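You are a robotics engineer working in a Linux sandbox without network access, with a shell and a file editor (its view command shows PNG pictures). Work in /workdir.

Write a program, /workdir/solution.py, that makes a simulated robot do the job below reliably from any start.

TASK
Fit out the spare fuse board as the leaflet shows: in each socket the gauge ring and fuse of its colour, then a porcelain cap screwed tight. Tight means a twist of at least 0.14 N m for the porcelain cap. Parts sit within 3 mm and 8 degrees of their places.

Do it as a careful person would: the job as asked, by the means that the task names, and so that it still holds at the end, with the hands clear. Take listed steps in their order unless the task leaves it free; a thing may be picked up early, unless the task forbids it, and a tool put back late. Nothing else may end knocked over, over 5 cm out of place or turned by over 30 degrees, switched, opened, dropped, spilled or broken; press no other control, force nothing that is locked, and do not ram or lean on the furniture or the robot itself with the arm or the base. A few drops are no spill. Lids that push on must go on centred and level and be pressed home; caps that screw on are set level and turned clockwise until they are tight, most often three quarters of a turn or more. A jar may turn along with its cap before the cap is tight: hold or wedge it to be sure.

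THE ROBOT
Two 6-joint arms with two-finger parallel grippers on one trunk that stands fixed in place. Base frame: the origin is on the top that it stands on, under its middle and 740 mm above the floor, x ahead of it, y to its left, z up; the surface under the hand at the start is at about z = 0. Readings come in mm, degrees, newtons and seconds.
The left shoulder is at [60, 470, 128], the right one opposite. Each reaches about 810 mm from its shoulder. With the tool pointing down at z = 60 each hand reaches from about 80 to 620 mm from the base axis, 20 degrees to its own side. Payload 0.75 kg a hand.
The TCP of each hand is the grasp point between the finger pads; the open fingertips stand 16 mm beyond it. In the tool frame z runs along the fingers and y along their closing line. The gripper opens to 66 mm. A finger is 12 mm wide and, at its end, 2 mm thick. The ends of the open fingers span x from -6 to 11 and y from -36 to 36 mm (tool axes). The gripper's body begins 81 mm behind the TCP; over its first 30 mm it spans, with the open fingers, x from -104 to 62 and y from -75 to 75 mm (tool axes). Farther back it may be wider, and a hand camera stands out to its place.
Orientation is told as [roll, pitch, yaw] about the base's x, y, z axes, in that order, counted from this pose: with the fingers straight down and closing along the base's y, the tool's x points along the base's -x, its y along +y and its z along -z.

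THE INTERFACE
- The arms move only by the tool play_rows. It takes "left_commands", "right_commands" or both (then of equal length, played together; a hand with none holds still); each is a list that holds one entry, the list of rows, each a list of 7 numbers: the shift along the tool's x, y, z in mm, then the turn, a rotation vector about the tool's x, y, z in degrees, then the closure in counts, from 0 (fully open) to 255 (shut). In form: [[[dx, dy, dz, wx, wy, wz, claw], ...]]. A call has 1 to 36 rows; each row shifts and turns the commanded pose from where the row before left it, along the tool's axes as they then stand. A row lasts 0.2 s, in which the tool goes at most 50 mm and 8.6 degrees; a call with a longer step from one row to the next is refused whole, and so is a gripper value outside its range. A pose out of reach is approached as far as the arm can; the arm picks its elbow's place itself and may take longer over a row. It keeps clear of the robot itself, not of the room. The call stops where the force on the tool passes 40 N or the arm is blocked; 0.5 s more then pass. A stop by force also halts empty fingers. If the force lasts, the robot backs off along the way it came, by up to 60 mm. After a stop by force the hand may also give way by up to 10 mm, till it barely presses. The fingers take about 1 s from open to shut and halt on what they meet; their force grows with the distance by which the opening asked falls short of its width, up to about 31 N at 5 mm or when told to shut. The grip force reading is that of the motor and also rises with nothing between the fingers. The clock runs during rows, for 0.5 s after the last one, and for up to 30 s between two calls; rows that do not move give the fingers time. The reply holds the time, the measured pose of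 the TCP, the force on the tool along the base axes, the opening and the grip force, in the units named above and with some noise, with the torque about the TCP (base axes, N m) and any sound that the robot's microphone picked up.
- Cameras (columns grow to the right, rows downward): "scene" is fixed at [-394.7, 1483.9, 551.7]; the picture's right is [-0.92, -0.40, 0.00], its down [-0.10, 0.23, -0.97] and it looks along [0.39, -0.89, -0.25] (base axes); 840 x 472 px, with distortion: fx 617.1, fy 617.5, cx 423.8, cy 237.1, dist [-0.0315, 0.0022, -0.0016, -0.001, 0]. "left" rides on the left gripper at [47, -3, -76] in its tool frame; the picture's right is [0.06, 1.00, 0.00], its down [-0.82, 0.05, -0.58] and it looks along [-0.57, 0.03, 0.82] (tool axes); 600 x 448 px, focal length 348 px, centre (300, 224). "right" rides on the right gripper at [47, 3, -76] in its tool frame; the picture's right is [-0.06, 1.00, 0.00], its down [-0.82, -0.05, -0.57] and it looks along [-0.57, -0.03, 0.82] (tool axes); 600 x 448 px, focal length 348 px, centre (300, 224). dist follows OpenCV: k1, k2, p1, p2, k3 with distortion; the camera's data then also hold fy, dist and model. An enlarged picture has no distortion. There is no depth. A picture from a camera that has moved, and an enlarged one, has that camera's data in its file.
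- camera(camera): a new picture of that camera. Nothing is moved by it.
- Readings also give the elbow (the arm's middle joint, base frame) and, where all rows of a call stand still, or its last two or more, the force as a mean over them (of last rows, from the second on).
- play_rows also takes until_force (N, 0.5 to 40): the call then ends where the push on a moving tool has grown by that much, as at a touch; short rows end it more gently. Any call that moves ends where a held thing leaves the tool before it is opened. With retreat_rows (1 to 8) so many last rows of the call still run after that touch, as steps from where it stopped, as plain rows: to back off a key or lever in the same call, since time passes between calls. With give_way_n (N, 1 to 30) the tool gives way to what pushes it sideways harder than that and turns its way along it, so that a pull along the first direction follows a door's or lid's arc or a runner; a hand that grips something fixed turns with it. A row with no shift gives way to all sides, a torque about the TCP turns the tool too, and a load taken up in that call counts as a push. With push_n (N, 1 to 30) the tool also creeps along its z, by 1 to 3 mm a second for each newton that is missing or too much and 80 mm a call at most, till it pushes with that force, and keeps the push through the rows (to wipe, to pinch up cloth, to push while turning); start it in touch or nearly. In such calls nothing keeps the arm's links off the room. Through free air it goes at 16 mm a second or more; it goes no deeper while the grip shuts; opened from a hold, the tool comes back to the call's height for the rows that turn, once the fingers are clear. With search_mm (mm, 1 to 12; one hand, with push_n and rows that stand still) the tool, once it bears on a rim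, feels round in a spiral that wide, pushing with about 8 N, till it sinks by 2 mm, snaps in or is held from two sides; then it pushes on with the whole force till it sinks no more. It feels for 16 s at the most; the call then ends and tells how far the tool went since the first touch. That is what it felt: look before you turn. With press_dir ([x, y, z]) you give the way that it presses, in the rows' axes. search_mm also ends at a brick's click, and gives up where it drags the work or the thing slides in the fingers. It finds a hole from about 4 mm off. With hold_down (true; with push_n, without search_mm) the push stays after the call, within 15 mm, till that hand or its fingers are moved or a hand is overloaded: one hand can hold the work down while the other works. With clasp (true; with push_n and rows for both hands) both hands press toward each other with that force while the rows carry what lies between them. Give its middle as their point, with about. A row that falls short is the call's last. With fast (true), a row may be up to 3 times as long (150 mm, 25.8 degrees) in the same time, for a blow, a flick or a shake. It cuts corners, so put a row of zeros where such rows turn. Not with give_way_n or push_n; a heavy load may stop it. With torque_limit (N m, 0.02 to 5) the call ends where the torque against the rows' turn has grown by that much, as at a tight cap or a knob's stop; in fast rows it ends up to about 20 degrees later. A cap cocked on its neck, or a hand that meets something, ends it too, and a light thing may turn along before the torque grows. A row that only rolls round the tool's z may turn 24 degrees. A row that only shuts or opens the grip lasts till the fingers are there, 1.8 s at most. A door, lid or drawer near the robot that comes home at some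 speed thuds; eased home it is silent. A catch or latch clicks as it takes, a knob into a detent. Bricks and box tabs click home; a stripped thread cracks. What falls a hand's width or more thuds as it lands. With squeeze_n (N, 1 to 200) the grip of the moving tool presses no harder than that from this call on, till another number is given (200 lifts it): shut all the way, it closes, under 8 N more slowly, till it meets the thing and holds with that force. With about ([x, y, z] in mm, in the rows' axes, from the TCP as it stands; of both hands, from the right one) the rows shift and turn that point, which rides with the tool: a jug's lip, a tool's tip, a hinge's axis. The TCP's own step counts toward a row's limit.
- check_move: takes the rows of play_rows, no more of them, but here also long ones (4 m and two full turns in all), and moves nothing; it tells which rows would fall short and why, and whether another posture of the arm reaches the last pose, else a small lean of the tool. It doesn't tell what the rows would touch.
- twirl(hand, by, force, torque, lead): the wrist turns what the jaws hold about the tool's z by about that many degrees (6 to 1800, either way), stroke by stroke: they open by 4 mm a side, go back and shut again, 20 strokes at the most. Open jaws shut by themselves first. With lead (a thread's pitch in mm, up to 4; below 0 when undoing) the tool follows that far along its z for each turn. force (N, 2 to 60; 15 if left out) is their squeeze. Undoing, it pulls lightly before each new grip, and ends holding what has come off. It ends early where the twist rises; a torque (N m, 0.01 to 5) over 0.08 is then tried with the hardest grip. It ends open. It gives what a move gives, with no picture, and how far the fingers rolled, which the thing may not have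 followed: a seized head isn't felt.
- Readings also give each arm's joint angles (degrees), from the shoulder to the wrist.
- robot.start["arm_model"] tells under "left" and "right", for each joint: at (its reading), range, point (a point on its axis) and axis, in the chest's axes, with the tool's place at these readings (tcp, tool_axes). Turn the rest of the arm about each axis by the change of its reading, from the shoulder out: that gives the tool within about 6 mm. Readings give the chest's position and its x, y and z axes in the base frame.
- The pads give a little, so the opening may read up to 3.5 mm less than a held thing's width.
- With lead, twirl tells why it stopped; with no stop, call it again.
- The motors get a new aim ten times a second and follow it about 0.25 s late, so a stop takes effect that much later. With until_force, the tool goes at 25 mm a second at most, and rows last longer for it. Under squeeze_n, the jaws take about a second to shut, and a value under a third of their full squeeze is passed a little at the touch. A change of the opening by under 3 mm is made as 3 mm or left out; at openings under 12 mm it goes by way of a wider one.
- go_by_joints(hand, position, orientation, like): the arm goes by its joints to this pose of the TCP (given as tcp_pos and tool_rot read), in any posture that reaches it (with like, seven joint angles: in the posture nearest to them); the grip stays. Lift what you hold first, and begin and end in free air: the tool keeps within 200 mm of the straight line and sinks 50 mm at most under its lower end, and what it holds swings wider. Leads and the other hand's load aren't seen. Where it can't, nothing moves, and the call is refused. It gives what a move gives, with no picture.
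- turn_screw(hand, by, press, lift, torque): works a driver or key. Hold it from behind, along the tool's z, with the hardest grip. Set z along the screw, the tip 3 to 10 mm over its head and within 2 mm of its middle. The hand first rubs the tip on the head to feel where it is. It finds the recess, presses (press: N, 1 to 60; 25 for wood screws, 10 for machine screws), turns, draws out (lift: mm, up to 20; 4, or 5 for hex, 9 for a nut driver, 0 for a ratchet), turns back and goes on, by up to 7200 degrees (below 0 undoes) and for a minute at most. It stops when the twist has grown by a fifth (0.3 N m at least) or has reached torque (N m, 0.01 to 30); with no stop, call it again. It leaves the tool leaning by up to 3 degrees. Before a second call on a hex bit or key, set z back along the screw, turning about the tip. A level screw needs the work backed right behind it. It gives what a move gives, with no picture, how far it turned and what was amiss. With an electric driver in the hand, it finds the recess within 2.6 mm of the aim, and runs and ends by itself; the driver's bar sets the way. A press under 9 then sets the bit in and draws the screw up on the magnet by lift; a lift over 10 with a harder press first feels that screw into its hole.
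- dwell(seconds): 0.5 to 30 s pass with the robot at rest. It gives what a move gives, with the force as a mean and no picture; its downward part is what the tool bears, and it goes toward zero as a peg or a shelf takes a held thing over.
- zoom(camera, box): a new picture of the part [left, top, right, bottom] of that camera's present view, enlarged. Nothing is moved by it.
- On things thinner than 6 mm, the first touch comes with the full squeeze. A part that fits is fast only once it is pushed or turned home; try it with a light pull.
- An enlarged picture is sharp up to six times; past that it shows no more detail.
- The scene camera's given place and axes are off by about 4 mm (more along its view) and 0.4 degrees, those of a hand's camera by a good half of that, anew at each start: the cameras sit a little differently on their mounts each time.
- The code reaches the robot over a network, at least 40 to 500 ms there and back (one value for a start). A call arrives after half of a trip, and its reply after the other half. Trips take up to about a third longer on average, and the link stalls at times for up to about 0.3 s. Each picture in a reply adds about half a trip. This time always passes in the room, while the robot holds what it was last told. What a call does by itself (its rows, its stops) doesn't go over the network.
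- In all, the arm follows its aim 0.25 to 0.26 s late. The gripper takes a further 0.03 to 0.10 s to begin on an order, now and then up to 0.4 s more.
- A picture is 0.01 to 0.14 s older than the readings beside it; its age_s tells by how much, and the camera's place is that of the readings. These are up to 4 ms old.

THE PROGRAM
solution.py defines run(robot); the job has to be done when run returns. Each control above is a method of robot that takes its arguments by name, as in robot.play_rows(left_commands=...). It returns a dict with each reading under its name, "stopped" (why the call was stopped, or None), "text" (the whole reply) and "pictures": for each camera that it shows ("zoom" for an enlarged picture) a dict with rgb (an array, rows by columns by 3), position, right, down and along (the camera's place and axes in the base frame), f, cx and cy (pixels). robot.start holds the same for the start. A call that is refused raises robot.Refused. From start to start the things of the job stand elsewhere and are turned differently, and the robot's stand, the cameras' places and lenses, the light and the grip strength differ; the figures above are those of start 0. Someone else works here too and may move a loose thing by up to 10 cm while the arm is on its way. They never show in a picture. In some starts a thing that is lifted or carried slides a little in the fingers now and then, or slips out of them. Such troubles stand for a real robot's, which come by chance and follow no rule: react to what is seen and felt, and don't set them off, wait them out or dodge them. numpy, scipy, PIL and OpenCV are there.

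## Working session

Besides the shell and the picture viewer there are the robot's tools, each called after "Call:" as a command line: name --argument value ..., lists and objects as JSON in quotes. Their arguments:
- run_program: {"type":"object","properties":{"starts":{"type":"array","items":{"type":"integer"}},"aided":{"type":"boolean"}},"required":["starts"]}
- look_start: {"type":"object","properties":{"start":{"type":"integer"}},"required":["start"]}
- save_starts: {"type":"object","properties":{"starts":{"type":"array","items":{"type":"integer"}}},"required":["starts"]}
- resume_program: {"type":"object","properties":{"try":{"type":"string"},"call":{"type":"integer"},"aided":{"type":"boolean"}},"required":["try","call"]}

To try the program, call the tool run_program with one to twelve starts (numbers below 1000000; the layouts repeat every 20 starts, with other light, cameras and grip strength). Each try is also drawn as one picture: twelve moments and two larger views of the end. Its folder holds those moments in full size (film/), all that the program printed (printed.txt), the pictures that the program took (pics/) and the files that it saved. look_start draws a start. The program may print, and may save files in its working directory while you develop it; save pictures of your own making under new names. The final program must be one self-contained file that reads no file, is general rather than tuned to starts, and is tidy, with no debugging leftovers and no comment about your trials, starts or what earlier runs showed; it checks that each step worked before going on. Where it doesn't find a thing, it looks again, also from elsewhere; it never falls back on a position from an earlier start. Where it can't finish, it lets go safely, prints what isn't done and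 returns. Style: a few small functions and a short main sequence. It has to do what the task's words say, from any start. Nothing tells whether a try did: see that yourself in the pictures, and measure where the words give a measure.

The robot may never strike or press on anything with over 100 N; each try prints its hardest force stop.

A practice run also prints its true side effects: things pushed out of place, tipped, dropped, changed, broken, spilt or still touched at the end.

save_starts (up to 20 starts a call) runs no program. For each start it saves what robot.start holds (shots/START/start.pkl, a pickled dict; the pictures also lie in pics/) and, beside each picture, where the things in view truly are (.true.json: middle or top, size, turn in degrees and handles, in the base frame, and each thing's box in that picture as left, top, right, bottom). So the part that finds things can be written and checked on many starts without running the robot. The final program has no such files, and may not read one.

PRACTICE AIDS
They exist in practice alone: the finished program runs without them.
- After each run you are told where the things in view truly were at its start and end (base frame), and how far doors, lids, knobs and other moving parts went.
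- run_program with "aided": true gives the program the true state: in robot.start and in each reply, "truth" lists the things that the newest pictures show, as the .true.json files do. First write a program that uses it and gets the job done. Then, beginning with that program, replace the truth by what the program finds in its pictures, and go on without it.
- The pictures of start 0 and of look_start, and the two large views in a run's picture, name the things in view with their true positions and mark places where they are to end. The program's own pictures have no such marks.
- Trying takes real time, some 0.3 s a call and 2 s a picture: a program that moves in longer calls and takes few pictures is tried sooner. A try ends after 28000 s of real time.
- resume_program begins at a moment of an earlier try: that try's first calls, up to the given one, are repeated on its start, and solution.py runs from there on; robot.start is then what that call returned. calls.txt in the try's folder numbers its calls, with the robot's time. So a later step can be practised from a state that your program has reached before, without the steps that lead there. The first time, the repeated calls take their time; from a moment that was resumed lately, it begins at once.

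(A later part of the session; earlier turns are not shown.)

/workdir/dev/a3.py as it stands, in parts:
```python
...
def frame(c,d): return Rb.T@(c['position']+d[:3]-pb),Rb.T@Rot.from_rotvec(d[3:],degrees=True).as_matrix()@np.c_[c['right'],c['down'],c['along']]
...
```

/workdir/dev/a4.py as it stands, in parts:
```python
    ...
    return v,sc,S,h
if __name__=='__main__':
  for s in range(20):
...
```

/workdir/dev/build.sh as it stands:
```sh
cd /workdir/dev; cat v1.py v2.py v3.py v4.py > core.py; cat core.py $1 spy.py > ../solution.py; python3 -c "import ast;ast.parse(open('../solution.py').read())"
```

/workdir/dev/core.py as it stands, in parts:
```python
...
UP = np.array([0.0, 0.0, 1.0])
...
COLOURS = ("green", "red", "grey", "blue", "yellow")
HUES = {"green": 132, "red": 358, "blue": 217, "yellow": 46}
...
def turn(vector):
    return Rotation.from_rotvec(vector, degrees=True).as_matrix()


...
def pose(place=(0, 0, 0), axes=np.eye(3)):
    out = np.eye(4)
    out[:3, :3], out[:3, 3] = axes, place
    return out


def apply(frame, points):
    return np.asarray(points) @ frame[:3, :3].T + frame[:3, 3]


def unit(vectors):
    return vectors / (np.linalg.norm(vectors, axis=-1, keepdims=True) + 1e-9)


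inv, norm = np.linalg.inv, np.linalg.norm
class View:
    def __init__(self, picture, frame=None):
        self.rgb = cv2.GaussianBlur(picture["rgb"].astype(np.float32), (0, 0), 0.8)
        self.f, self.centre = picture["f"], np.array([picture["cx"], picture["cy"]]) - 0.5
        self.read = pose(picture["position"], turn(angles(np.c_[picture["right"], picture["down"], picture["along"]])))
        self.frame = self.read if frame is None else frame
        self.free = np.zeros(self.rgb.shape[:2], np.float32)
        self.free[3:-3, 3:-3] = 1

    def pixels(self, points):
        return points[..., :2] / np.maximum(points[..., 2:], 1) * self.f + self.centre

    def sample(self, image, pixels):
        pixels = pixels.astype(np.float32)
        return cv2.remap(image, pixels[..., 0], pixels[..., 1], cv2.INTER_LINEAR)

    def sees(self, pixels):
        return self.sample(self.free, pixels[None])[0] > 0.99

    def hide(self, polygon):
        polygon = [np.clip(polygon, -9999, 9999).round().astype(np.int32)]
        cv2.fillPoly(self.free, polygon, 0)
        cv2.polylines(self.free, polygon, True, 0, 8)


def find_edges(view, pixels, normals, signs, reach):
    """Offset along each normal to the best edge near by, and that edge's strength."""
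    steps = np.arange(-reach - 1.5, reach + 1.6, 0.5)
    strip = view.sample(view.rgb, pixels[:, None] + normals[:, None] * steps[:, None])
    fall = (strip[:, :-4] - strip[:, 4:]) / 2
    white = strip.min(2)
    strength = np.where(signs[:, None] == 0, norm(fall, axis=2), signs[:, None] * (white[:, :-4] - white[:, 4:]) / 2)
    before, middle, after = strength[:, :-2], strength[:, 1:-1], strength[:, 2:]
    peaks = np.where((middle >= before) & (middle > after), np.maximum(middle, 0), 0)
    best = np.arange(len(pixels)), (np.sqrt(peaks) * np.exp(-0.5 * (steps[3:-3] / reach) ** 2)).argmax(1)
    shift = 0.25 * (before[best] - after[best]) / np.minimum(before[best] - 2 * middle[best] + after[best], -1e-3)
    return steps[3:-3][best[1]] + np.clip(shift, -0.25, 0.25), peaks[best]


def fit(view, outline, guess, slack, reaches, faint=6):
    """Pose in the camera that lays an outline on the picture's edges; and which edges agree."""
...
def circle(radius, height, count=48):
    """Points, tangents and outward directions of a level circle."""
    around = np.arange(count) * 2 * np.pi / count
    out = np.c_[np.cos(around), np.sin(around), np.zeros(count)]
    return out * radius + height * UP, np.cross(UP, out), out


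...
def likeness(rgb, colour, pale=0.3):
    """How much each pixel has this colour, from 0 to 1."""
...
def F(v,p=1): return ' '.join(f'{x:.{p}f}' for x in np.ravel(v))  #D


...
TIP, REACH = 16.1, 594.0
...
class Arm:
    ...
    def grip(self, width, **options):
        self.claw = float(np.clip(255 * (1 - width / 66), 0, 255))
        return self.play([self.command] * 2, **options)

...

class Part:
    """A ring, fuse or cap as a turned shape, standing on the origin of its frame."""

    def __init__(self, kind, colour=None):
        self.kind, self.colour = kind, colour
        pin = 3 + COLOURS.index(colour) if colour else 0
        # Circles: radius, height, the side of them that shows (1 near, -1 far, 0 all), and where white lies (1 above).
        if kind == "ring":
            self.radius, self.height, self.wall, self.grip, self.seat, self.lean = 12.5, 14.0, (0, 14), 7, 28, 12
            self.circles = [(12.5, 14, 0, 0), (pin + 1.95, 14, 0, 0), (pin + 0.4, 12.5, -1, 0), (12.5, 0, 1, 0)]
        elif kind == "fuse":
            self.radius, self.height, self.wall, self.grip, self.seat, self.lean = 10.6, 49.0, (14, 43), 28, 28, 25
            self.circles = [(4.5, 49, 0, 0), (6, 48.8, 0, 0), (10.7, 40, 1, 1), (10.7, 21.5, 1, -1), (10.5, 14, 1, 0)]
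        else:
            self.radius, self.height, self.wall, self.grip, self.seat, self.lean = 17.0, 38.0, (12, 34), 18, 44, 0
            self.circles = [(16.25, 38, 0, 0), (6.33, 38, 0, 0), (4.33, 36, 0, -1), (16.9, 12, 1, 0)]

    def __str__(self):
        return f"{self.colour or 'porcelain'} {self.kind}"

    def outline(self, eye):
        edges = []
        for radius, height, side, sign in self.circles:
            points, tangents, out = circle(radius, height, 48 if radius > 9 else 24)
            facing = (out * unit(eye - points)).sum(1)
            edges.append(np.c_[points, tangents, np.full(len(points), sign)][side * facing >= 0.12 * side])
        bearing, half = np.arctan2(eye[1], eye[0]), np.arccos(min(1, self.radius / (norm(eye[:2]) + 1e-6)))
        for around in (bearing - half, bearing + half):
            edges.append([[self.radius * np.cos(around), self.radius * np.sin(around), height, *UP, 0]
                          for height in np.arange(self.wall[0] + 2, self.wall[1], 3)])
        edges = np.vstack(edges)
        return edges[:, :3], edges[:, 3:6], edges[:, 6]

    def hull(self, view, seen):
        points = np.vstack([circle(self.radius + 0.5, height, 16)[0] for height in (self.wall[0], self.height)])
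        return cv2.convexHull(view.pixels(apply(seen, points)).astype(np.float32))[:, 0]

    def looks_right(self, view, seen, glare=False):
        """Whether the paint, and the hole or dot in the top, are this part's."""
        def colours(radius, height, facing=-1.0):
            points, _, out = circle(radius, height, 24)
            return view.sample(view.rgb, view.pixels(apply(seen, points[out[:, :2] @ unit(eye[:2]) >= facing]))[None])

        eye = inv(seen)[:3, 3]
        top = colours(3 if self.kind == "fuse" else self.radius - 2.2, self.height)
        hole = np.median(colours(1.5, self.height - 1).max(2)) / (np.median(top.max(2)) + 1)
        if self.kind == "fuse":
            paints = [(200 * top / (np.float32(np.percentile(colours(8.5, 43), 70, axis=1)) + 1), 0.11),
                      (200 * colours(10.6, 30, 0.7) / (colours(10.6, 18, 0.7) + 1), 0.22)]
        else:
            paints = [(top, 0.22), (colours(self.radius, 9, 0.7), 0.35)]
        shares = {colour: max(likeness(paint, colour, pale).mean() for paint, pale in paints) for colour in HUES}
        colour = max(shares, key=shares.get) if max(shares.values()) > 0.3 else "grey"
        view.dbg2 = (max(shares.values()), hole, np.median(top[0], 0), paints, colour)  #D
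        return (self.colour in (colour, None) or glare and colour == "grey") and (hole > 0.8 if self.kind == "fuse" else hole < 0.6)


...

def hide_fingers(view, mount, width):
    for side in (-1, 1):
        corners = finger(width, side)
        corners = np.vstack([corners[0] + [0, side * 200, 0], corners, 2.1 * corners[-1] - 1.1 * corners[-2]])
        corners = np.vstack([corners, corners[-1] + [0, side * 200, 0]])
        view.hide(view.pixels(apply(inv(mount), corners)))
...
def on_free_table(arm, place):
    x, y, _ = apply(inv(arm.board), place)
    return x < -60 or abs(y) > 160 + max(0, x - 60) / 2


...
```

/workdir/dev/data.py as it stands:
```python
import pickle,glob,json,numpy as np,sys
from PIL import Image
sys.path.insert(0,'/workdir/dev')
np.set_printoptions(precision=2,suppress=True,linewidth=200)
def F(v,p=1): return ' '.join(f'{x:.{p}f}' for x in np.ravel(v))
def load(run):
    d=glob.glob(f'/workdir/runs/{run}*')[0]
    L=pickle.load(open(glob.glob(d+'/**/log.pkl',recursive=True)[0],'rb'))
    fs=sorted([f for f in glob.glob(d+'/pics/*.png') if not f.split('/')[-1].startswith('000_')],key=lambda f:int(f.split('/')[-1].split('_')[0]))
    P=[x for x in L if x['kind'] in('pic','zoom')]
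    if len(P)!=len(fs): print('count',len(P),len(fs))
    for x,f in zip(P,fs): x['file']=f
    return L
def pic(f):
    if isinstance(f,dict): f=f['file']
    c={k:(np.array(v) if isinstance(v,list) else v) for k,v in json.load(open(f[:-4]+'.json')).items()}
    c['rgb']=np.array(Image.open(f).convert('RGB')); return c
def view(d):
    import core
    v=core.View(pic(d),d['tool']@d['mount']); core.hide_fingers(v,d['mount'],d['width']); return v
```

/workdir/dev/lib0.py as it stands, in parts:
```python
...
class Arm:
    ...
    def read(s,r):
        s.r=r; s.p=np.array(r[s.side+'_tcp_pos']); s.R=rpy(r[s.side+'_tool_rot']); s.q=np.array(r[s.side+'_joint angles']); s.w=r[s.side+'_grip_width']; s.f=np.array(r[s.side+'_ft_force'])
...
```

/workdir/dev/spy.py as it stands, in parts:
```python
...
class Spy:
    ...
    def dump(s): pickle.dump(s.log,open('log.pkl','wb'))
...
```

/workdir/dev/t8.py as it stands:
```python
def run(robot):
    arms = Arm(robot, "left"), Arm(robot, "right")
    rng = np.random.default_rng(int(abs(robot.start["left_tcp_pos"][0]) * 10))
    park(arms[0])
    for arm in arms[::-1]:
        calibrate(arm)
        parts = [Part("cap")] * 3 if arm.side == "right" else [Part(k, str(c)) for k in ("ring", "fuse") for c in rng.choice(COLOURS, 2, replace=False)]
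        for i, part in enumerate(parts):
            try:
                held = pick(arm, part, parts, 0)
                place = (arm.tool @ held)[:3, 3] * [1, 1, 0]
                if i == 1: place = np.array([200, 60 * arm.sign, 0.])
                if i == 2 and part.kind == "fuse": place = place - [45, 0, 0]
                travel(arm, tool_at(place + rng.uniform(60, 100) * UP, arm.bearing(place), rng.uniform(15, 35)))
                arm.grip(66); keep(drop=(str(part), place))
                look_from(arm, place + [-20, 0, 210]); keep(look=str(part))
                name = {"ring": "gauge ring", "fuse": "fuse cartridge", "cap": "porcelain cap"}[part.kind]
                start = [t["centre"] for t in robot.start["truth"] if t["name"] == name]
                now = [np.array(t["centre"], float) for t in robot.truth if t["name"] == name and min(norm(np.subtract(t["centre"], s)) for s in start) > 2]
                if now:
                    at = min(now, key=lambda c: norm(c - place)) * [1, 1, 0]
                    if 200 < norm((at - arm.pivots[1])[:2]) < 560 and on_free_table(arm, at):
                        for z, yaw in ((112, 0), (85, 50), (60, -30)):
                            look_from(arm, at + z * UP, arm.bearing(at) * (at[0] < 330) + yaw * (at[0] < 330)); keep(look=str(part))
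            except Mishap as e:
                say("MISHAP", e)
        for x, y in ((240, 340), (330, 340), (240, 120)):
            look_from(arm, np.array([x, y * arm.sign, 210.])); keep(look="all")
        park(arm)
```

View /workdir/dev/m.png

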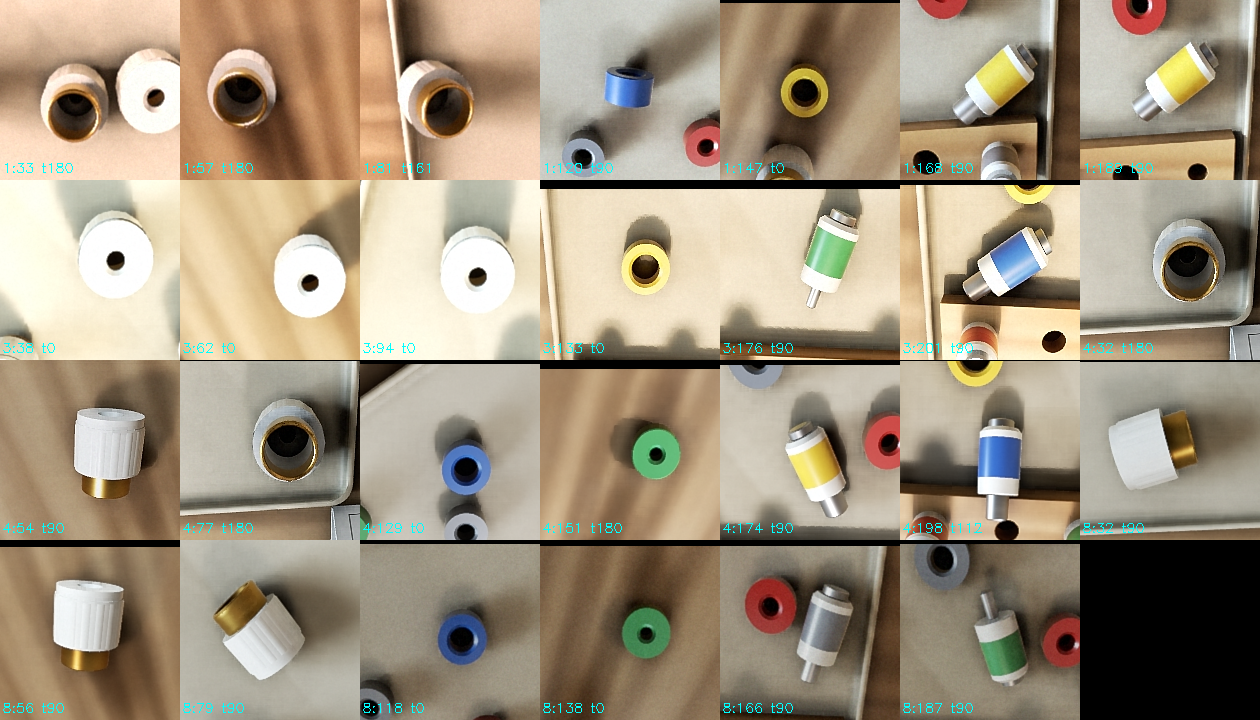

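```bash
cd /workdir/dev && mkdir -p old && cp v1.py v2.py v3.py v4.py old/ && python3 - <<'E'
s=open('v1.py').read()
s=s.replace('''        self.free[3:-3, 3:-3] = 1
''','''        self.free[3:-3, 3:-3] = 1
        slope = cv2.Sobel(np.sqrt(self.rgb), -1, 1, 0) + 1j * cv2.Sobel(np.sqrt(self.rgb), -1, 0, 1)
        grain = (slope ** 2).sum(2) / ((np.abs(slope) ** 2).sum(2) + 8) * self.free
        self.grain = cv2.GaussianBlur(np.float32(np.dstack([grain.real, grain.imag])), (0, 0), 0.7)
''')
s=s.replace('''        cv2.fillPoly(self.free, polygon, 0)
        cv2.polylines(self.free, polygon, True, 0, 8)
''','''        for image in (self.free, self.grain):
            cv2.fillPoly(image, polygon, 0)
            cv2.polylines(image, polygon, True, 0, 8)
''')
s=s.replace('''def find_edges(''','''def square(reach, step):
    """A level grid of points round the origin."""
    count = int(reach / step + 0.5)
    return np.mgrid[-count:count + 1, -count:count + 1, 0:1].reshape(3, -1).T * step


def slide(view, outline, guess, reach, plane=np.eye(3)):
    """Shift a pose in a plane to where its outline runs along the most edges; gives that share and the pose."""
    seen = inv(view.frame) @ guess
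    points, tangents, _ = outline(inv(seen)[:3, 3])
    way = (unit(view.pixels(apply(seen, points + 0.1 * tangents)) - view.pixels(apply(seen, points))) @ [1, 1j]) ** 2
    shifts = square(reach, 2 * norm(apply(seen, points), axis=1).min() / view.f) @ plane.T
    grain = view.sample(view.grain, view.pixels(np.float32(apply(seen, points)) + np.float32(shifts @ view.frame[:3, :3])[:, None]))
    score = grain.reshape(len(shifts), -1) @ np.float32(np.c_[way.real, way.imag]).ravel() / -len(points)
    return score.max(), pose(shifts[score.argmax()]) @ guess


def find_edges(''')
s=s.replace('np.array([picture["cx"], picture["cy"]]) - 0.5','np.float32([picture["cx"], picture["cy"]]) - 0.5')
open('v1.py','w').write(s)
s=open('v3.py').read()
a=s.index('class Part'); b=s.index('def hide_fingers')
s=s[:a]+'''class Part:
    """A ring, fuse or cap for one socket, as a turned shape that stands on the origin of its frame."""

    def __init__(self, kind, index):
        self.kind, self.index, pin = kind, index, 3 + index
        # Tubes: inner and outer radius, bottom, top; the first is the one to grip.
        # Rims: radius, height, and where white lies (1 above, -1 below, 0 unknown).
        if kind == "ring":
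            self.tubes = [(pin + 1.95, 12.5, 0, 14), (pin + 0.4, pin + 2, 0, 12.5)]
            rims = [(12.5, 14, 0), (pin + 1.95, 14, 0), (pin + 0.4, 12.5, 0), (12.5, 0, 0)]
            self.height, self.grip, self.seat, self.lean = 14, 7, 28, 12
        elif kind == "fuse":
            self.tubes = [(0, 10.6, 14, 43), (0, pin, 0, 14), (0, 6, 43, 48.8)]
            rims = [(4.5, 49, 0), (6, 48.8, 0), (10.7, 40, 1), (10.7, 21.5, -1), (10.6, 14, 0)]
            self.height, self.grip, self.seat, self.lean = 49, 28, 28, 25
        else:
            self.tubes = [(11.2, 16.9, 12, 34), (11.2, 12.8, 0, 12), (6.33, 16.25, 34, 38), (0, 7, 34, 36)]
            rims = [(16.25, 38, 0), (6.33, 38, 0), (4.33, 36, -1), (16.9, 12, 0), (12.8, 12, 1), (12.8, 0, 0), (11.2, 0, 0)]
            self.height, self.grip, self.seat, self.lean = 38, 15, 44, 0
        self.radius, self.middle = self.tubes[0][1], np.mean(self.tubes[0][2:]) * UP
        rims = [(*circle(radius, height, 48 if radius > 9 else 24)[:2], sign) for radius, height, sign in rims]
        self.rims = np.vstack([np.c_[points, tangents, np.full(len(points), sign)] for points, tangents, sign in rims])

    def __str__(self):
        return f"{self.kind} for the {COLOURS[self.index]} socket"

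    def outline(self, eye, screens=()):
        """The rims and flanks that show from a point, past the part itself and other tubes round it."""
        edges = [self.rims]
        for _, radius, bottom, top in self.tubes:
            for side in (-1, 1):
                around = np.arctan2(eye[1], eye[0]) + side * np.arccos(min(1, radius / (norm(eye[:2]) + 1e-6)))
                edges += [[radius * np.cos(around), radius * np.sin(around), height, *UP, 0] for height in np.arange(bottom + 2, top - 1, 2)]
        edges = np.vstack(edges)
        rays = edges[:, None, :3] + unit(eye - edges[:, None, :3]) * 1.4 ** np.arange(-2, 12)[:, None]
        across, along = norm(rays[..., :2], axis=2), rays[..., 2]
        hidden = sum((across > inner) & (across < outer - 0.05) & (along > bottom) & (along < top)
                     for inner, outer, bottom, top in [*self.tubes, *screens]).any(1)
        return edges[~hidden, :3], edges[~hidden, 3:6], edges[~hidden, 6]

    def hull(self, view, at):
        points = np.vstack([circle(radius + 0.5, height, 16)[0] for _, radius, *ends in self.tubes for height in ends])
        return cv2.convexHull(np.float32(view.pixels(apply(inv(view.frame) @ at, points))))[:, 0]

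    def looks_right(self, view, seen, glare=False):
        """Whether the paint, and the hole or dot in the top, are this part's."""
        def colours(radius, height, facing=-1.0):
            points, _, out = circle(radius, height, 24)
            return view.sample(view.rgb, view.pixels(apply(seen, points[out[:, :2] @ unit(eye[:2]) >= facing]))[None])

        eye = inv(seen)[:3, 3]
        top = colours(3 if self.kind == "fuse" else self.radius - 2.2, self.height)
        hole = np.median(colours(1.5, self.height - 1).max(2)) / (np.median(top.max(2)) + 1)
        if self.kind == "fuse":
            paints = [(200 * colours(10.6, 30, 0.7) / (colours(10.6, 18, 0.7) + 1), 0.22),
                      (200 * top / (np.float32(np.percentile(colours(8.5, 43), 70, axis=1)) + 1), 0.11)]
        else:
            paints = [(colours(self.radius, 9, 0.7), 0.35), (top, 0.22)]
        top_shows = unit(eye - self.height * UP)[2] > 0.4
        shares = {colour: max(likeness(paint, colour, pale).mean() for paint, pale in paints[:1 + top_shows]) for colour in HUES}
        colour = max(shares, key=shares.get) if max(shares.values()) > 0.3 else "grey"
        view.dbg2 = (max(shares.values()), hole, np.median(top[0], 0), paints, colour)  #D
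        return ((self.kind == "cap" or colour == COLOURS[self.index] or glare and colour == "grey")
                and (not top_shows or (hole > 0.8 if self.kind == "fuse" else hole < 0.6)))


def spot_part(view, part, guesses, reach, glare=False):
    """Poses near the guesses in which the picture shows this part, the surest first."""
    found = []
    for score, at in sorted((slide(view, part.outline, guess, reach) for guess in guesses), key=lambda item: -item[0])[:40]:
        tilt = 0.3 if at[2, 2] > 0.9 else 5
        seen, hits = fit(view, part.outline, inv(view.frame) @ at, [3, 3, 3, tilt, tilt, 0.01], (4, 3, 2, 2, 2))
        ok = part.looks_right(view, seen, glare); view.cand.append((view.frame @ seen, hits, ok, view.dbg2, score, slide(view, part.outline, view.frame @ seen, 0)[0]))  #D
        if hits.sum() > 50 and hits.mean() > 0.58 and part.looks_right(view, seen, glare):
            found.append((hits.mean(), view.frame @ seen))
    return [at for _, at in sorted(found, key=lambda item: -item[0])]


def resting_poses(view, part, tumbled):
    """Poses of the part at rest all over the table in view."""
    stances = [pose(), pose(part.height * UP, turn([0, 180, 0]))]
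    stances += [pose(part.radius * UP, turn(yaw * UP) @ turn([0, 90, 0])) @ pose(-part.middle) for yaw in range(0, 360, 15)]
    places = square(200, 40) + np.r_[view.frame[:2, 3] + [160, 0], 5]
    places = places[view.sees(view.pixels(apply(inv(view.frame), places + square(20, 20)[:, None] + part.middle)).reshape(-1, 2)).reshape(9, -1).any(0)]
    return [pose(place) @ stance for place in places for stance in stances[:None if tumbled else 1]]


'''+s[b:]
open('v3.py','w').write(s)
E
sh build.sh
cat > b1.py <<'E'
# evaluate spot_part on lookouts with truth
from data import *
from core import *
import time
NM={'ring':'gauge ring','fuse':'fuse cartridge','cap':'porcelain cap'}
rows=[]; tum=int(sys.argv[1])
for run in sys.argv[2:]:
    L=load(run)
    for d in L:
        if d['kind']!='pic' or 'tool' not in d or d['tool'][2,3]<218 or d['board'] is None: continue
        if tum and d.get('look') in(None,'all'): continue
        v=view(d); side=d['kw']['camera']
        if tum: c,k=d['look'].split(); parts=[Part(k,COLOURS.index(c) if k!='cap' else 0)]
        else: parts=[Part('cap',0)] if side=='right' else [Part(k,i) for k in('ring','fuse') for i in range(5)]
        for part in parts:
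            v.cand=[]; t0=time.time(); G=resting_poses(v,part,tum); G=[g for g in G if on_free_table(type('A',(),{'board':d['board']}),g[:3,3])]
            spot_part(v,part,G,20); rows.append((run,d['n'],part.kind,part.index,[(apply(c[0],part.height/2*UP),np.degrees(np.arccos(c[0][2,2].clip(-1,1))),c[1].sum(),c[1].mean(),c[2],c[4],c[5]) for c in v.cand],
              [(t['centre'],t['tilt'],v.sees(v.pixels(apply(inv(v.frame),circle(part.radius+8,0,8)[0]+t['centre']))).all()) for t in d['truth'] if t['name']==NM[part.kind]],time.time()-t0))
pickle.dump(rows,open(f'b1_{tum}.pkl','wb')); print(len(rows),np.mean([r[-1] for r in rows]))
E
export OMP_NUM_THREADS=1; python3 b1.py 1 016_start1 016_start3 016_start4 016_start8 & python3 b1.py 0 015_start0 015_start1 015_start4 015_start5 015_start6 015_start7 015_start8 015_start9 016_start3; wait
```

```text
28 6.935318665845053
445 0.6568701567274801
```

```bash
cd /workdir/dev && cat > b2.py <<'E'
from data import *
from core import norm
rows=pickle.load(open('b1_1.pkl','rb'))
for run,n,kind,idx,C,T,t in rows:
    out=[]; used=set()
    for c,tilt,vis in T:
        near=[k for k,x in enumerate(C) if norm(x[0][:2]-c[:2])<22]; used|=set(near)
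        if not vis or (kind!='cap' and tilt<20): continue
        good=[C[k] for k in near if abs(C[k][1]-tilt)<35]; bad=[C[k] for k in near if abs(C[k][1]-tilt)>=35 and C[k][4]]
        g=max(good,key=lambda x:x[3],default=None); b=max(bad,key=lambda x:x[3],default=None)
        out.append(f"t{tilt}:"+(f"{g[2]},{g[3]:.2f},{g[6]:.2f}{'' if g[4] else 'X'}" if g else 'MISS')+(f"/w{b[3]:.2f},{b[6]:.2f}" if b else ''))
    f=max([x for k,x in enumerate(C) if k not in used and x[4] and x[2]>30],key=lambda x:x[3],default=None)
    print(run[-1],n,kind,*out,'| F',f and f"{f[2]},{f[3]:.2f},{f[6]:.2f} t{f[1]:.0f} {F(f[0],0)}")
rows=pickle.load(open('b1_0.pkl','rb')); import collections
best=collections.defaultdict(list); Fs=[]
for run,n,kind,idx,C,T,t in rows:
    for j,(c,tilt,vis) in enumerate(T):
        if vis and tilt<10 and c[2]<33: best[kind,run,n,j]+=[(x[3],x[2],x[6],idx) for x in C if norm(x[0][:2]-c[:2])<22 and x[4]]
    Fs+=[(kind,x[3],x[2],x[6],run,n,F(x[0],0)) for x in C if x[4] and x[2]>40 and all(norm(x[0][:2]-c[:2])>=22 for c,_,_ in T)]
for kind in('ring','fuse','cap'):
    B=sorted([(max(v,default=(0,0,0,0)),k) for k,v in best.items() if k[0]==kind]); print(kind,len(B),'pct',F(np.percentile([b[0][0] for b in B],[2,5,10,50]),2),F(np.percentile([b[0][2] for b in B],[2,5,10,50]),2),[(F(b[0],2),b[1][1][-1],b[1][2]) for b in B[:4]])
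    print('  F',[(F(f[1:4],2),f[4][-1],*f[5:]) for f in sorted([f for f in Fs if f[0]==kind],reverse=True)[:4]])
E
python3 b2.py
```

```text
1 31 cap t180:139,0.67,0.66/w0.55,0.54 t0:121,0.77,0.68/w0.41,0.40 | F 105,0.68,0.22 t81 635 -246 22
1 54 cap t180:149,0.71,0.72/w0.45,0.59 | F 106,0.59,0.27 t88 420 -214 23
1 79 cap t180:152,0.73,0.75/w0.53,0.60 t0:110,0.71,0.67/w0.40,0.31 t161:124,0.60,0.63/w0.43,0.28 | F 92,0.55,0.51 t90 741 -381 21
1 118 ring t90:80,0.94,0.62 | F None
1 145 ring | F 80,0.61,0.58 t0 218 16 9
1 166 fuse t90:140,0.84,0.48/w0.35,0.33 | F 80,0.48,0.35 t98 409 501 12
1 187 fuse | F 74,0.44,0.32 t94 388 439 13
3 36 cap t0:116,0.72,0.53/w0.37,0.21 t0:112,0.72,0.69/w0.45,0.26 t0:90,0.58,0.46 | F 92,0.56,0.37 t95 340 -86 18
3 59 cap t0:110,0.68,0.61/w0.43,0.42 | F 125,0.59,0.41 t87 362 -112 25
3 92 cap t0:76,0.47,0.39/w0.24,0.22 t0:85,0.55,0.48 | F 36,0.97,0.23 t93 208 -334 21
3 131 ring | F None
3 151 ring | F 40,0.60,0.20 t90 243 -37 17
3 174 fuse t90:156,0.93,0.58 | F None
3 198 fuse | F 69,0.41,0.32 t96 444 358 14
4 30 cap t180:168,0.81,0.63/w0.56,0.31 t0:133,0.85,0.75/w0.50,0.27 | F 43,0.58,0.33 t92 358 -118 21
4 51 cap t180:170,0.81,0.55/w0.58,0.25 t90:103,0.89,0.69/w0.34,0.26 | F 104,0.50,0.31 t90 473 -226 22
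4 74 cap t0:130,0.85,0.69/w0.41,0.32 t0:130,0.80,0.64/w0.51,0.46 | F 147,0.70,0.59 t83 239 -369 26
4 127 ring | F None
4 148 ring t180:75,0.82,0.64X/w0.75,0.78 | F None
4 172 fuse | F 52,0.32,0.27 t88 403 557 15
4 194 fuse | F 79,0.47,0.29 t93 461 207 14
8 30 cap t0:127,0.82,0.74/w0.38,0.39 | F 170,0.80,0.50 t90 732 -298 23
8 53 cap t90:89,0.76,0.61/w0.28,0.23 | F 109,0.54,0.28 t86 348 36 23
8 77 cap t90:180,0.86,0.62 t90:193,0.92,0.64/w0.30,0.32 | F 150,0.71,0.56 t83 342 -106 22
8 116 ring | F 69,0.73,0.35 t177 472 309 11
8 136 ring | F 45,0.54,0.30 t90 350 171 18
8 164 fuse t90:137,0.82,0.52 | F 86,0.51,0.36 t89 369 473 19
8 185 fuse | F 59,0.35,0.25 t90 747 496 15
ring 71 pct 0.60 0.62 0.64 0.78 0.48 0.50 0.55 0.71 [('0.57 75.00 0.56 2.00', '0', 23), ('0.60 79.00 0.50 2.00', '7', 29), ('0.61 80.00 0.50 2.00', '7', 23), ('0.62 81.00 0.48 2.00', '3', 207)]
  F [('0.64 72.00 0.32', '1', 22, '489 199 12'), ('0.62 70.00 0.32', '1', 22, '489 200 12'), ('0.62 70.00 0.32', '1', 22, '489 199 11'), ('0.61 69.00 0.32', '1', 22, '489 199 11')]
fuse 126 pct 0.62 0.63 0.66 0.73 0.37 0.40 0.41 0.47 [('0.57 92.00 0.35 3.00', '7', 29), ('0.61 94.00 0.59 3.00', '9', 260), ('0.62 95.00 0.47 0.00', '0', 234), ('0.62 101.00 0.35 4.00', '7', 29)]
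  F [('0.60 42.00 0.17', '1', 72, '436 481 29'), ('0.58 41.00 0.17', '1', 72, '435 481 29'), ('0.57 85.00 0.57', '3', 131, '356 331 31'), ('0.54 82.00 0.21', '3', 211, '368 69 29')]
cap 45 pct 0.54 0.58 0.61 0.74 0.45 0.46 0.50 0.64 [('0.47 76.00 0.39 0.00', '3', 92), ('0.55 85.00 0.48 0.00', '3', 92), ('0.58 90.00 0.46 0.00', '3', 36), ('0.58 81.00 0.46 0.00', '3', 101)]
  F [('0.41 65.00 0.25', '0', 766, '367 -199 25'), ('0.40 65.00 0.20', '6', 363, '285 -160 23'), ('0.31 48.00 0.22', '3', 18, '321 -283 22'), ('0.27 42.00 0.13', '1', 711, '253 -484 25')]
```

```bash
cd /workdir/dev && cat > b3.py <<'E'
# b3.py kind idx run:n ... overlay of best fit near truth below the tool
from data import *
from core import *
import core
def crop(v,d,part,W,size=300,span=32):
    seen,h=fit(v,part.outline,inv(v.frame)@W,[3,3,3,3,3,.01],(3,2,2)); P=v.dbg[0]; c=apply(seen,part.height/2*UP); u=v.pixels(c); s=size/(2*span*v.f/c[2])
    M=np.float32([[s,0,size/2-s*u[0]],[0,s,size/2-s*u[1]]]); im=cv2.warpAffine(pic(d)['rgb'],M,(size,size),flags=cv2.INTER_CUBIC)
    for p,k in zip(P,h): cv2.circle(im,tuple(int(x) for x in (p*s+M[:,2]).round()),1,(0,200,0) if k else (255,0,255),-1)
    cv2.putText(im,f"{d['n']} {h.mean():.2f}",(2,14),0,.5,(0,90,255),2); return im
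if __name__=='__main__':
  part=Part(sys.argv[1],int(sys.argv[2])); ims=[]
  for a in sys.argv[3:]:
    r,n=a.split(':'); d=load(r)[int(n)]; v=view(d); c=apply(d['tool'],TIP*UP); t=min([t for t in d['truth'] if part.kind in t['name'] and 'tray' not in t['name']],key=lambda t:norm(t['centre'][:2]-c[:2]))
    G=[pose(t['centre'],turn(y*UP)@turn([0,t['tilt'],0]))@pose(-part.height/2*UP) for y in range(0,360,15)]; v.cand=[]; spot_part(v,part,G,15)
    ims.append(crop(v,d,part,max(v.cand,key=lambda c:c[1].sum())[0]))
  while len(ims)%4: ims.append(ims[0]*0)
  Image.fromarray(np.vstack([np.hstack(ims[i:i+4]) for i in range(0,len(ims),4)])).save('m.png')
E
python3 b3.py cap 0 016_start3:92 016_start3:96 016_start4:32 016_start4:36 016_start4:56 016_start8:34 016_start8:57 015_start5:443
```

```text
Traceback (most recent call last):
  File "/workdir/dev/b3.py", line 13, in <module>
    r,n=a.split(':'); d=load(r)[int(n)]; v=view(d); c=apply(d['tool'],TIP*UP); t=min([t for t in d['truth'] if part.kind in t['name'] and 'tray' not in t['name']],key=lambda t:norm(t['centre'][:2]-c[:2]))
                                           ~~~~^^^
  File "/workdir/dev/data.py", line 20, in view
    v=core.View(pic(d),d['tool']@d['mount']); core.hide_fingers(v,d['mount'],d['width']); return v
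                       ~^^^^^^^^
KeyError: 'tool'
```

View /workdir/dev/m.png

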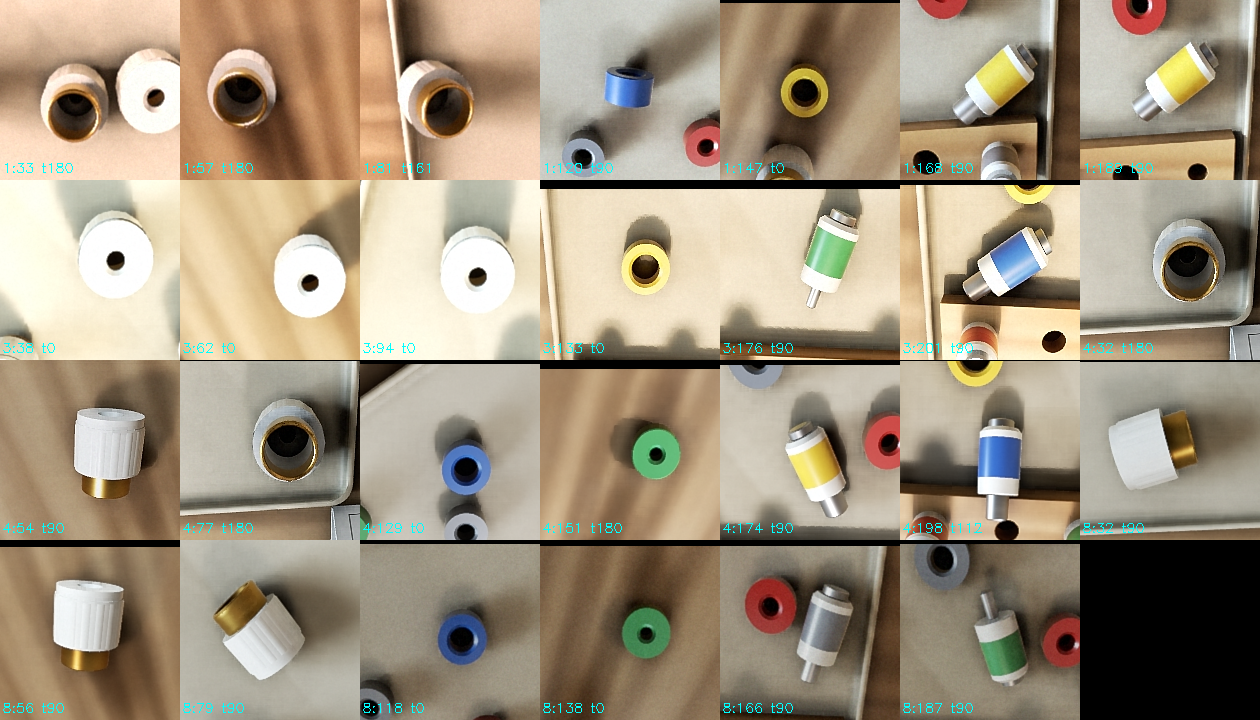

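```bash
cd /workdir/dev && sed -i "s/d=load(r)\[int(n)\]/d=next(x for x in load(r)[int(n):] if 'tool' in x)/" b3.py && rm m.png && python3 b3.py cap 0 016_start3:92 016_start3:96 016_start4:32 016_start4:36 016_start4:56 016_start8:34 016_start8:57 015_start5:443
```

```text
(no output)
```

View /workdir/dev/m.png

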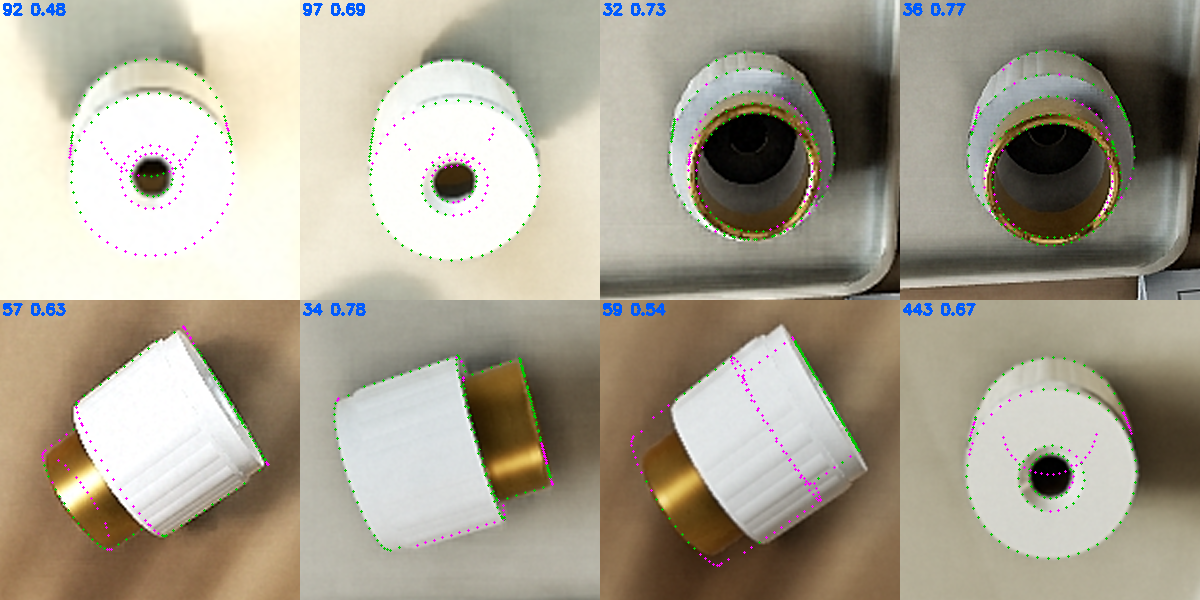

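```bash
cd /workdir/dev && python3 - <<'E'
s=open('v3.py').read()
s=s.replace("[(11.2, 16.9, 12, 34), (11.2, 12.8, 0, 12), (6.33, 16.25, 34, 38), (0, 7, 34, 36)]","[(0, 16.9, 12, 34), (0, 12.8, 0, 12), (6.33, 16.25, 34, 38)]")
a=s.index('        eye = inv(seen)[:3, 3]\n        top ='); b=s.index('def spot_part')
s=s[:a]+'''        eye = inv(seen)[:3, 3]
        top, top_shows = colours(3 if self.kind == "fuse" else self.radius - 2.2, self.height), unit(eye - self.height * UP)[2] > 0.4
        hole = np.median(colours(1.5, self.height - 1).max(2)) / (np.median(top.max(2)) + 1)
        view.dbg2 = hole  #D
        if top_shows and (hole < 0.8 if self.kind == "fuse" else hole > 0.6):
            return False
        if self.kind == "cap":
            view.dbg2 = np.median(cv2.cvtColor(200 * colours(12.4, 2, 0.5) / (colours(16.9, 20, 0.5) + 1), cv2.COLOR_RGB2HSV)[0], 0)  #D
            return top_shows or likeness(200 * colours(12.4, 2, 0.5) / (colours(16.9, 20, 0.5) + 1), "yellow").mean() > 0.3
        if self.kind == "fuse":
            paints = [(200 * colours(10.6, 30, 0.7) / (colours(10.6, 18, 0.7) + 1), 0.22),
                      (200 * top / (np.float32(np.percentile(colours(8.5, 43), 70, axis=1)) + 1), 0.11)]
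        else:
            paints = [(colours(self.radius, 9, 0.7), 0.35), (top, 0.22)]
        shares = {colour: max(likeness(paint, colour, pale).mean() for paint, pale in paints[:1 + top_shows]) for colour in HUES}
        colour = max(shares, key=shares.get) if max(shares.values()) > 0.3 else "grey"
        return colour == COLOURS[self.index] or glare and colour == "grey"


'''+s[b:]
s=s.replace("    places = places[view.sees","    places = places[places[:, 0] < 600]\n    places = places[view.sees")
open('v3.py','w').write(s)
s=open('b1.py').read().replace("c[2],c[4],c[5])","c[2],c[4],c[5],c[3])"); open('b1.py','w').write(s)
s=open('b2.py').read().replace("{'' if g[4] else 'X'}\"","{'' if g[4] else 'X'}{'['+F(g[7],1)+']' if kind=='cap' and tilt else ''}\"").replace("    print(run[-1],n","    if out: print(run[-1],n"); open('b2.py','w').write(s)
E
sh build.sh; export OMP_NUM_THREADS=1; python3 b1.py 1 016_start1 016_start3 016_start4 016_start8 & python3 b1.py 0 015_start0 015_start1 015_start4 015_start5 015_start6 015_start7 015_start8 015_start9 016_start3; wait; python3 b2.py
```

```text
28 6.206832025732313
445 0.6346835098909528
1 31 cap t180:139,0.67,0.66[42.1 0.5 197.5]/w0.55,0.54 t0:121,0.77,0.68 | F None
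1 54 cap t180:149,0.71,0.72[35.8 0.4 184.7]/w0.45,0.59 | F 64,0.46,0.26 t92 446 88 21
1 79 cap t180:152,0.73,0.75[34.9 0.4 154.1]/w0.53,0.62 t0:110,0.71,0.67 t161:124,0.60,0.63X[34.4 0.5 163.9]/w0.45,0.45 | F None
1 118 ring t90:80,0.94,0.62 | F None
1 166 fuse t90:140,0.84,0.48/w0.35,0.33 | F 80,0.48,0.35 t98 409 501 12
3 36 cap t0:110,0.79,0.61 t0:112,0.72,0.69 t0:90,0.58,0.46 | F None
3 59 cap t0:103,0.74,0.70 | F 52,0.36,0.31 t93 450 -229 22
3 92 cap t0:72,0.51,0.47 t0:85,0.55,0.48 | F None
3 174 fuse t90:156,0.93,0.58 | F None
4 30 cap t180:168,0.81,0.63[39.1 0.6 178.8]/w0.52,0.38 t0:133,0.85,0.75 | F 96,0.46,0.31 t95 518 -235 20
4 51 cap t180:170,0.81,0.55[37.8 0.7 161.6]/w0.53,0.31 t90:98,0.93,0.72[35.4 0.8 127.9] | F 133,0.63,0.37 t88 202 -59 20
4 74 cap t0:127,0.86,0.71 t0:122,0.87,0.74 | F None
4 148 ring t180:75,0.82,0.64X/w0.75,0.78 | F None
8 30 cap t0:127,0.82,0.74 | F None
8 53 cap t90:135,0.89,0.66[34.5 0.8 125.9] | F 115,0.55,0.27 t87 201 -56 22
8 77 cap t90:180,0.86,0.62[38.3 0.7 133.2] t90:131,0.95,0.57[36.8 0.7 111.9] | F 44,0.42,0.33 t92 342 -107 22
8 164 fuse t90:137,0.82,0.52 | F 86,0.51,0.36 t89 369 473 19
ring 71 pct 0.60 0.62 0.64 0.78 0.48 0.50 0.55 0.71 [('0.57 75.00 0.56 2.00', '0', 23), ('0.60 79.00 0.50 2.00', '7', 29), ('0.61 80.00 0.50 2.00', '7', 23), ('0.62 81.00 0.48 2.00', '3', 207)]
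  F [('0.64 72.00 0.32', '1', 22, '489 199 12'), ('0.62 70.00 0.32', '1', 22, '489 200 12'), ('0.62 70.00 0.32', '1', 22, '489 199 11'), ('0.61 69.00 0.32', '1', 22, '489 199 11')]
fuse 126 pct 0.62 0.63 0.66 0.73 0.37 0.40 0.41 0.47 [('0.57 92.00 0.35 3.00', '7', 29), ('0.61 94.00 0.59 3.00', '9', 260), ('0.62 95.00 0.47 0.00', '0', 234), ('0.62 101.00 0.35 4.00', '7', 29)]
  F [('0.60 42.00 0.17', '1', 72, '436 481 29'), ('0.58 41.00 0.17', '1', 72, '435 481 29'), ('0.57 85.00 0.57', '3', 131, '356 331 31'), ('0.54 82.00 0.21', '3', 211, '368 69 29')]
cap 45 pct 0.54 0.58 0.62 0.78 0.46 0.47 0.50 0.66 [('0.51 72.00 0.47 0.00', '3', 92), ('0.55 85.00 0.48 0.00', '3', 92), ('0.58 90.00 0.46 0.00', '3', 36), ('0.58 81.00 0.46 0.00', '3', 101)]
  F [('0.46 65.00 0.27', '6', 663, '280 -73 25'), ('0.41 65.00 0.25', '0', 766, '367 -199 25'), ('0.40 65.00 0.20', '6', 363, '285 -160 23'), ('0.31 48.00 0.22', '3', 18, '321 -283 22')]
```

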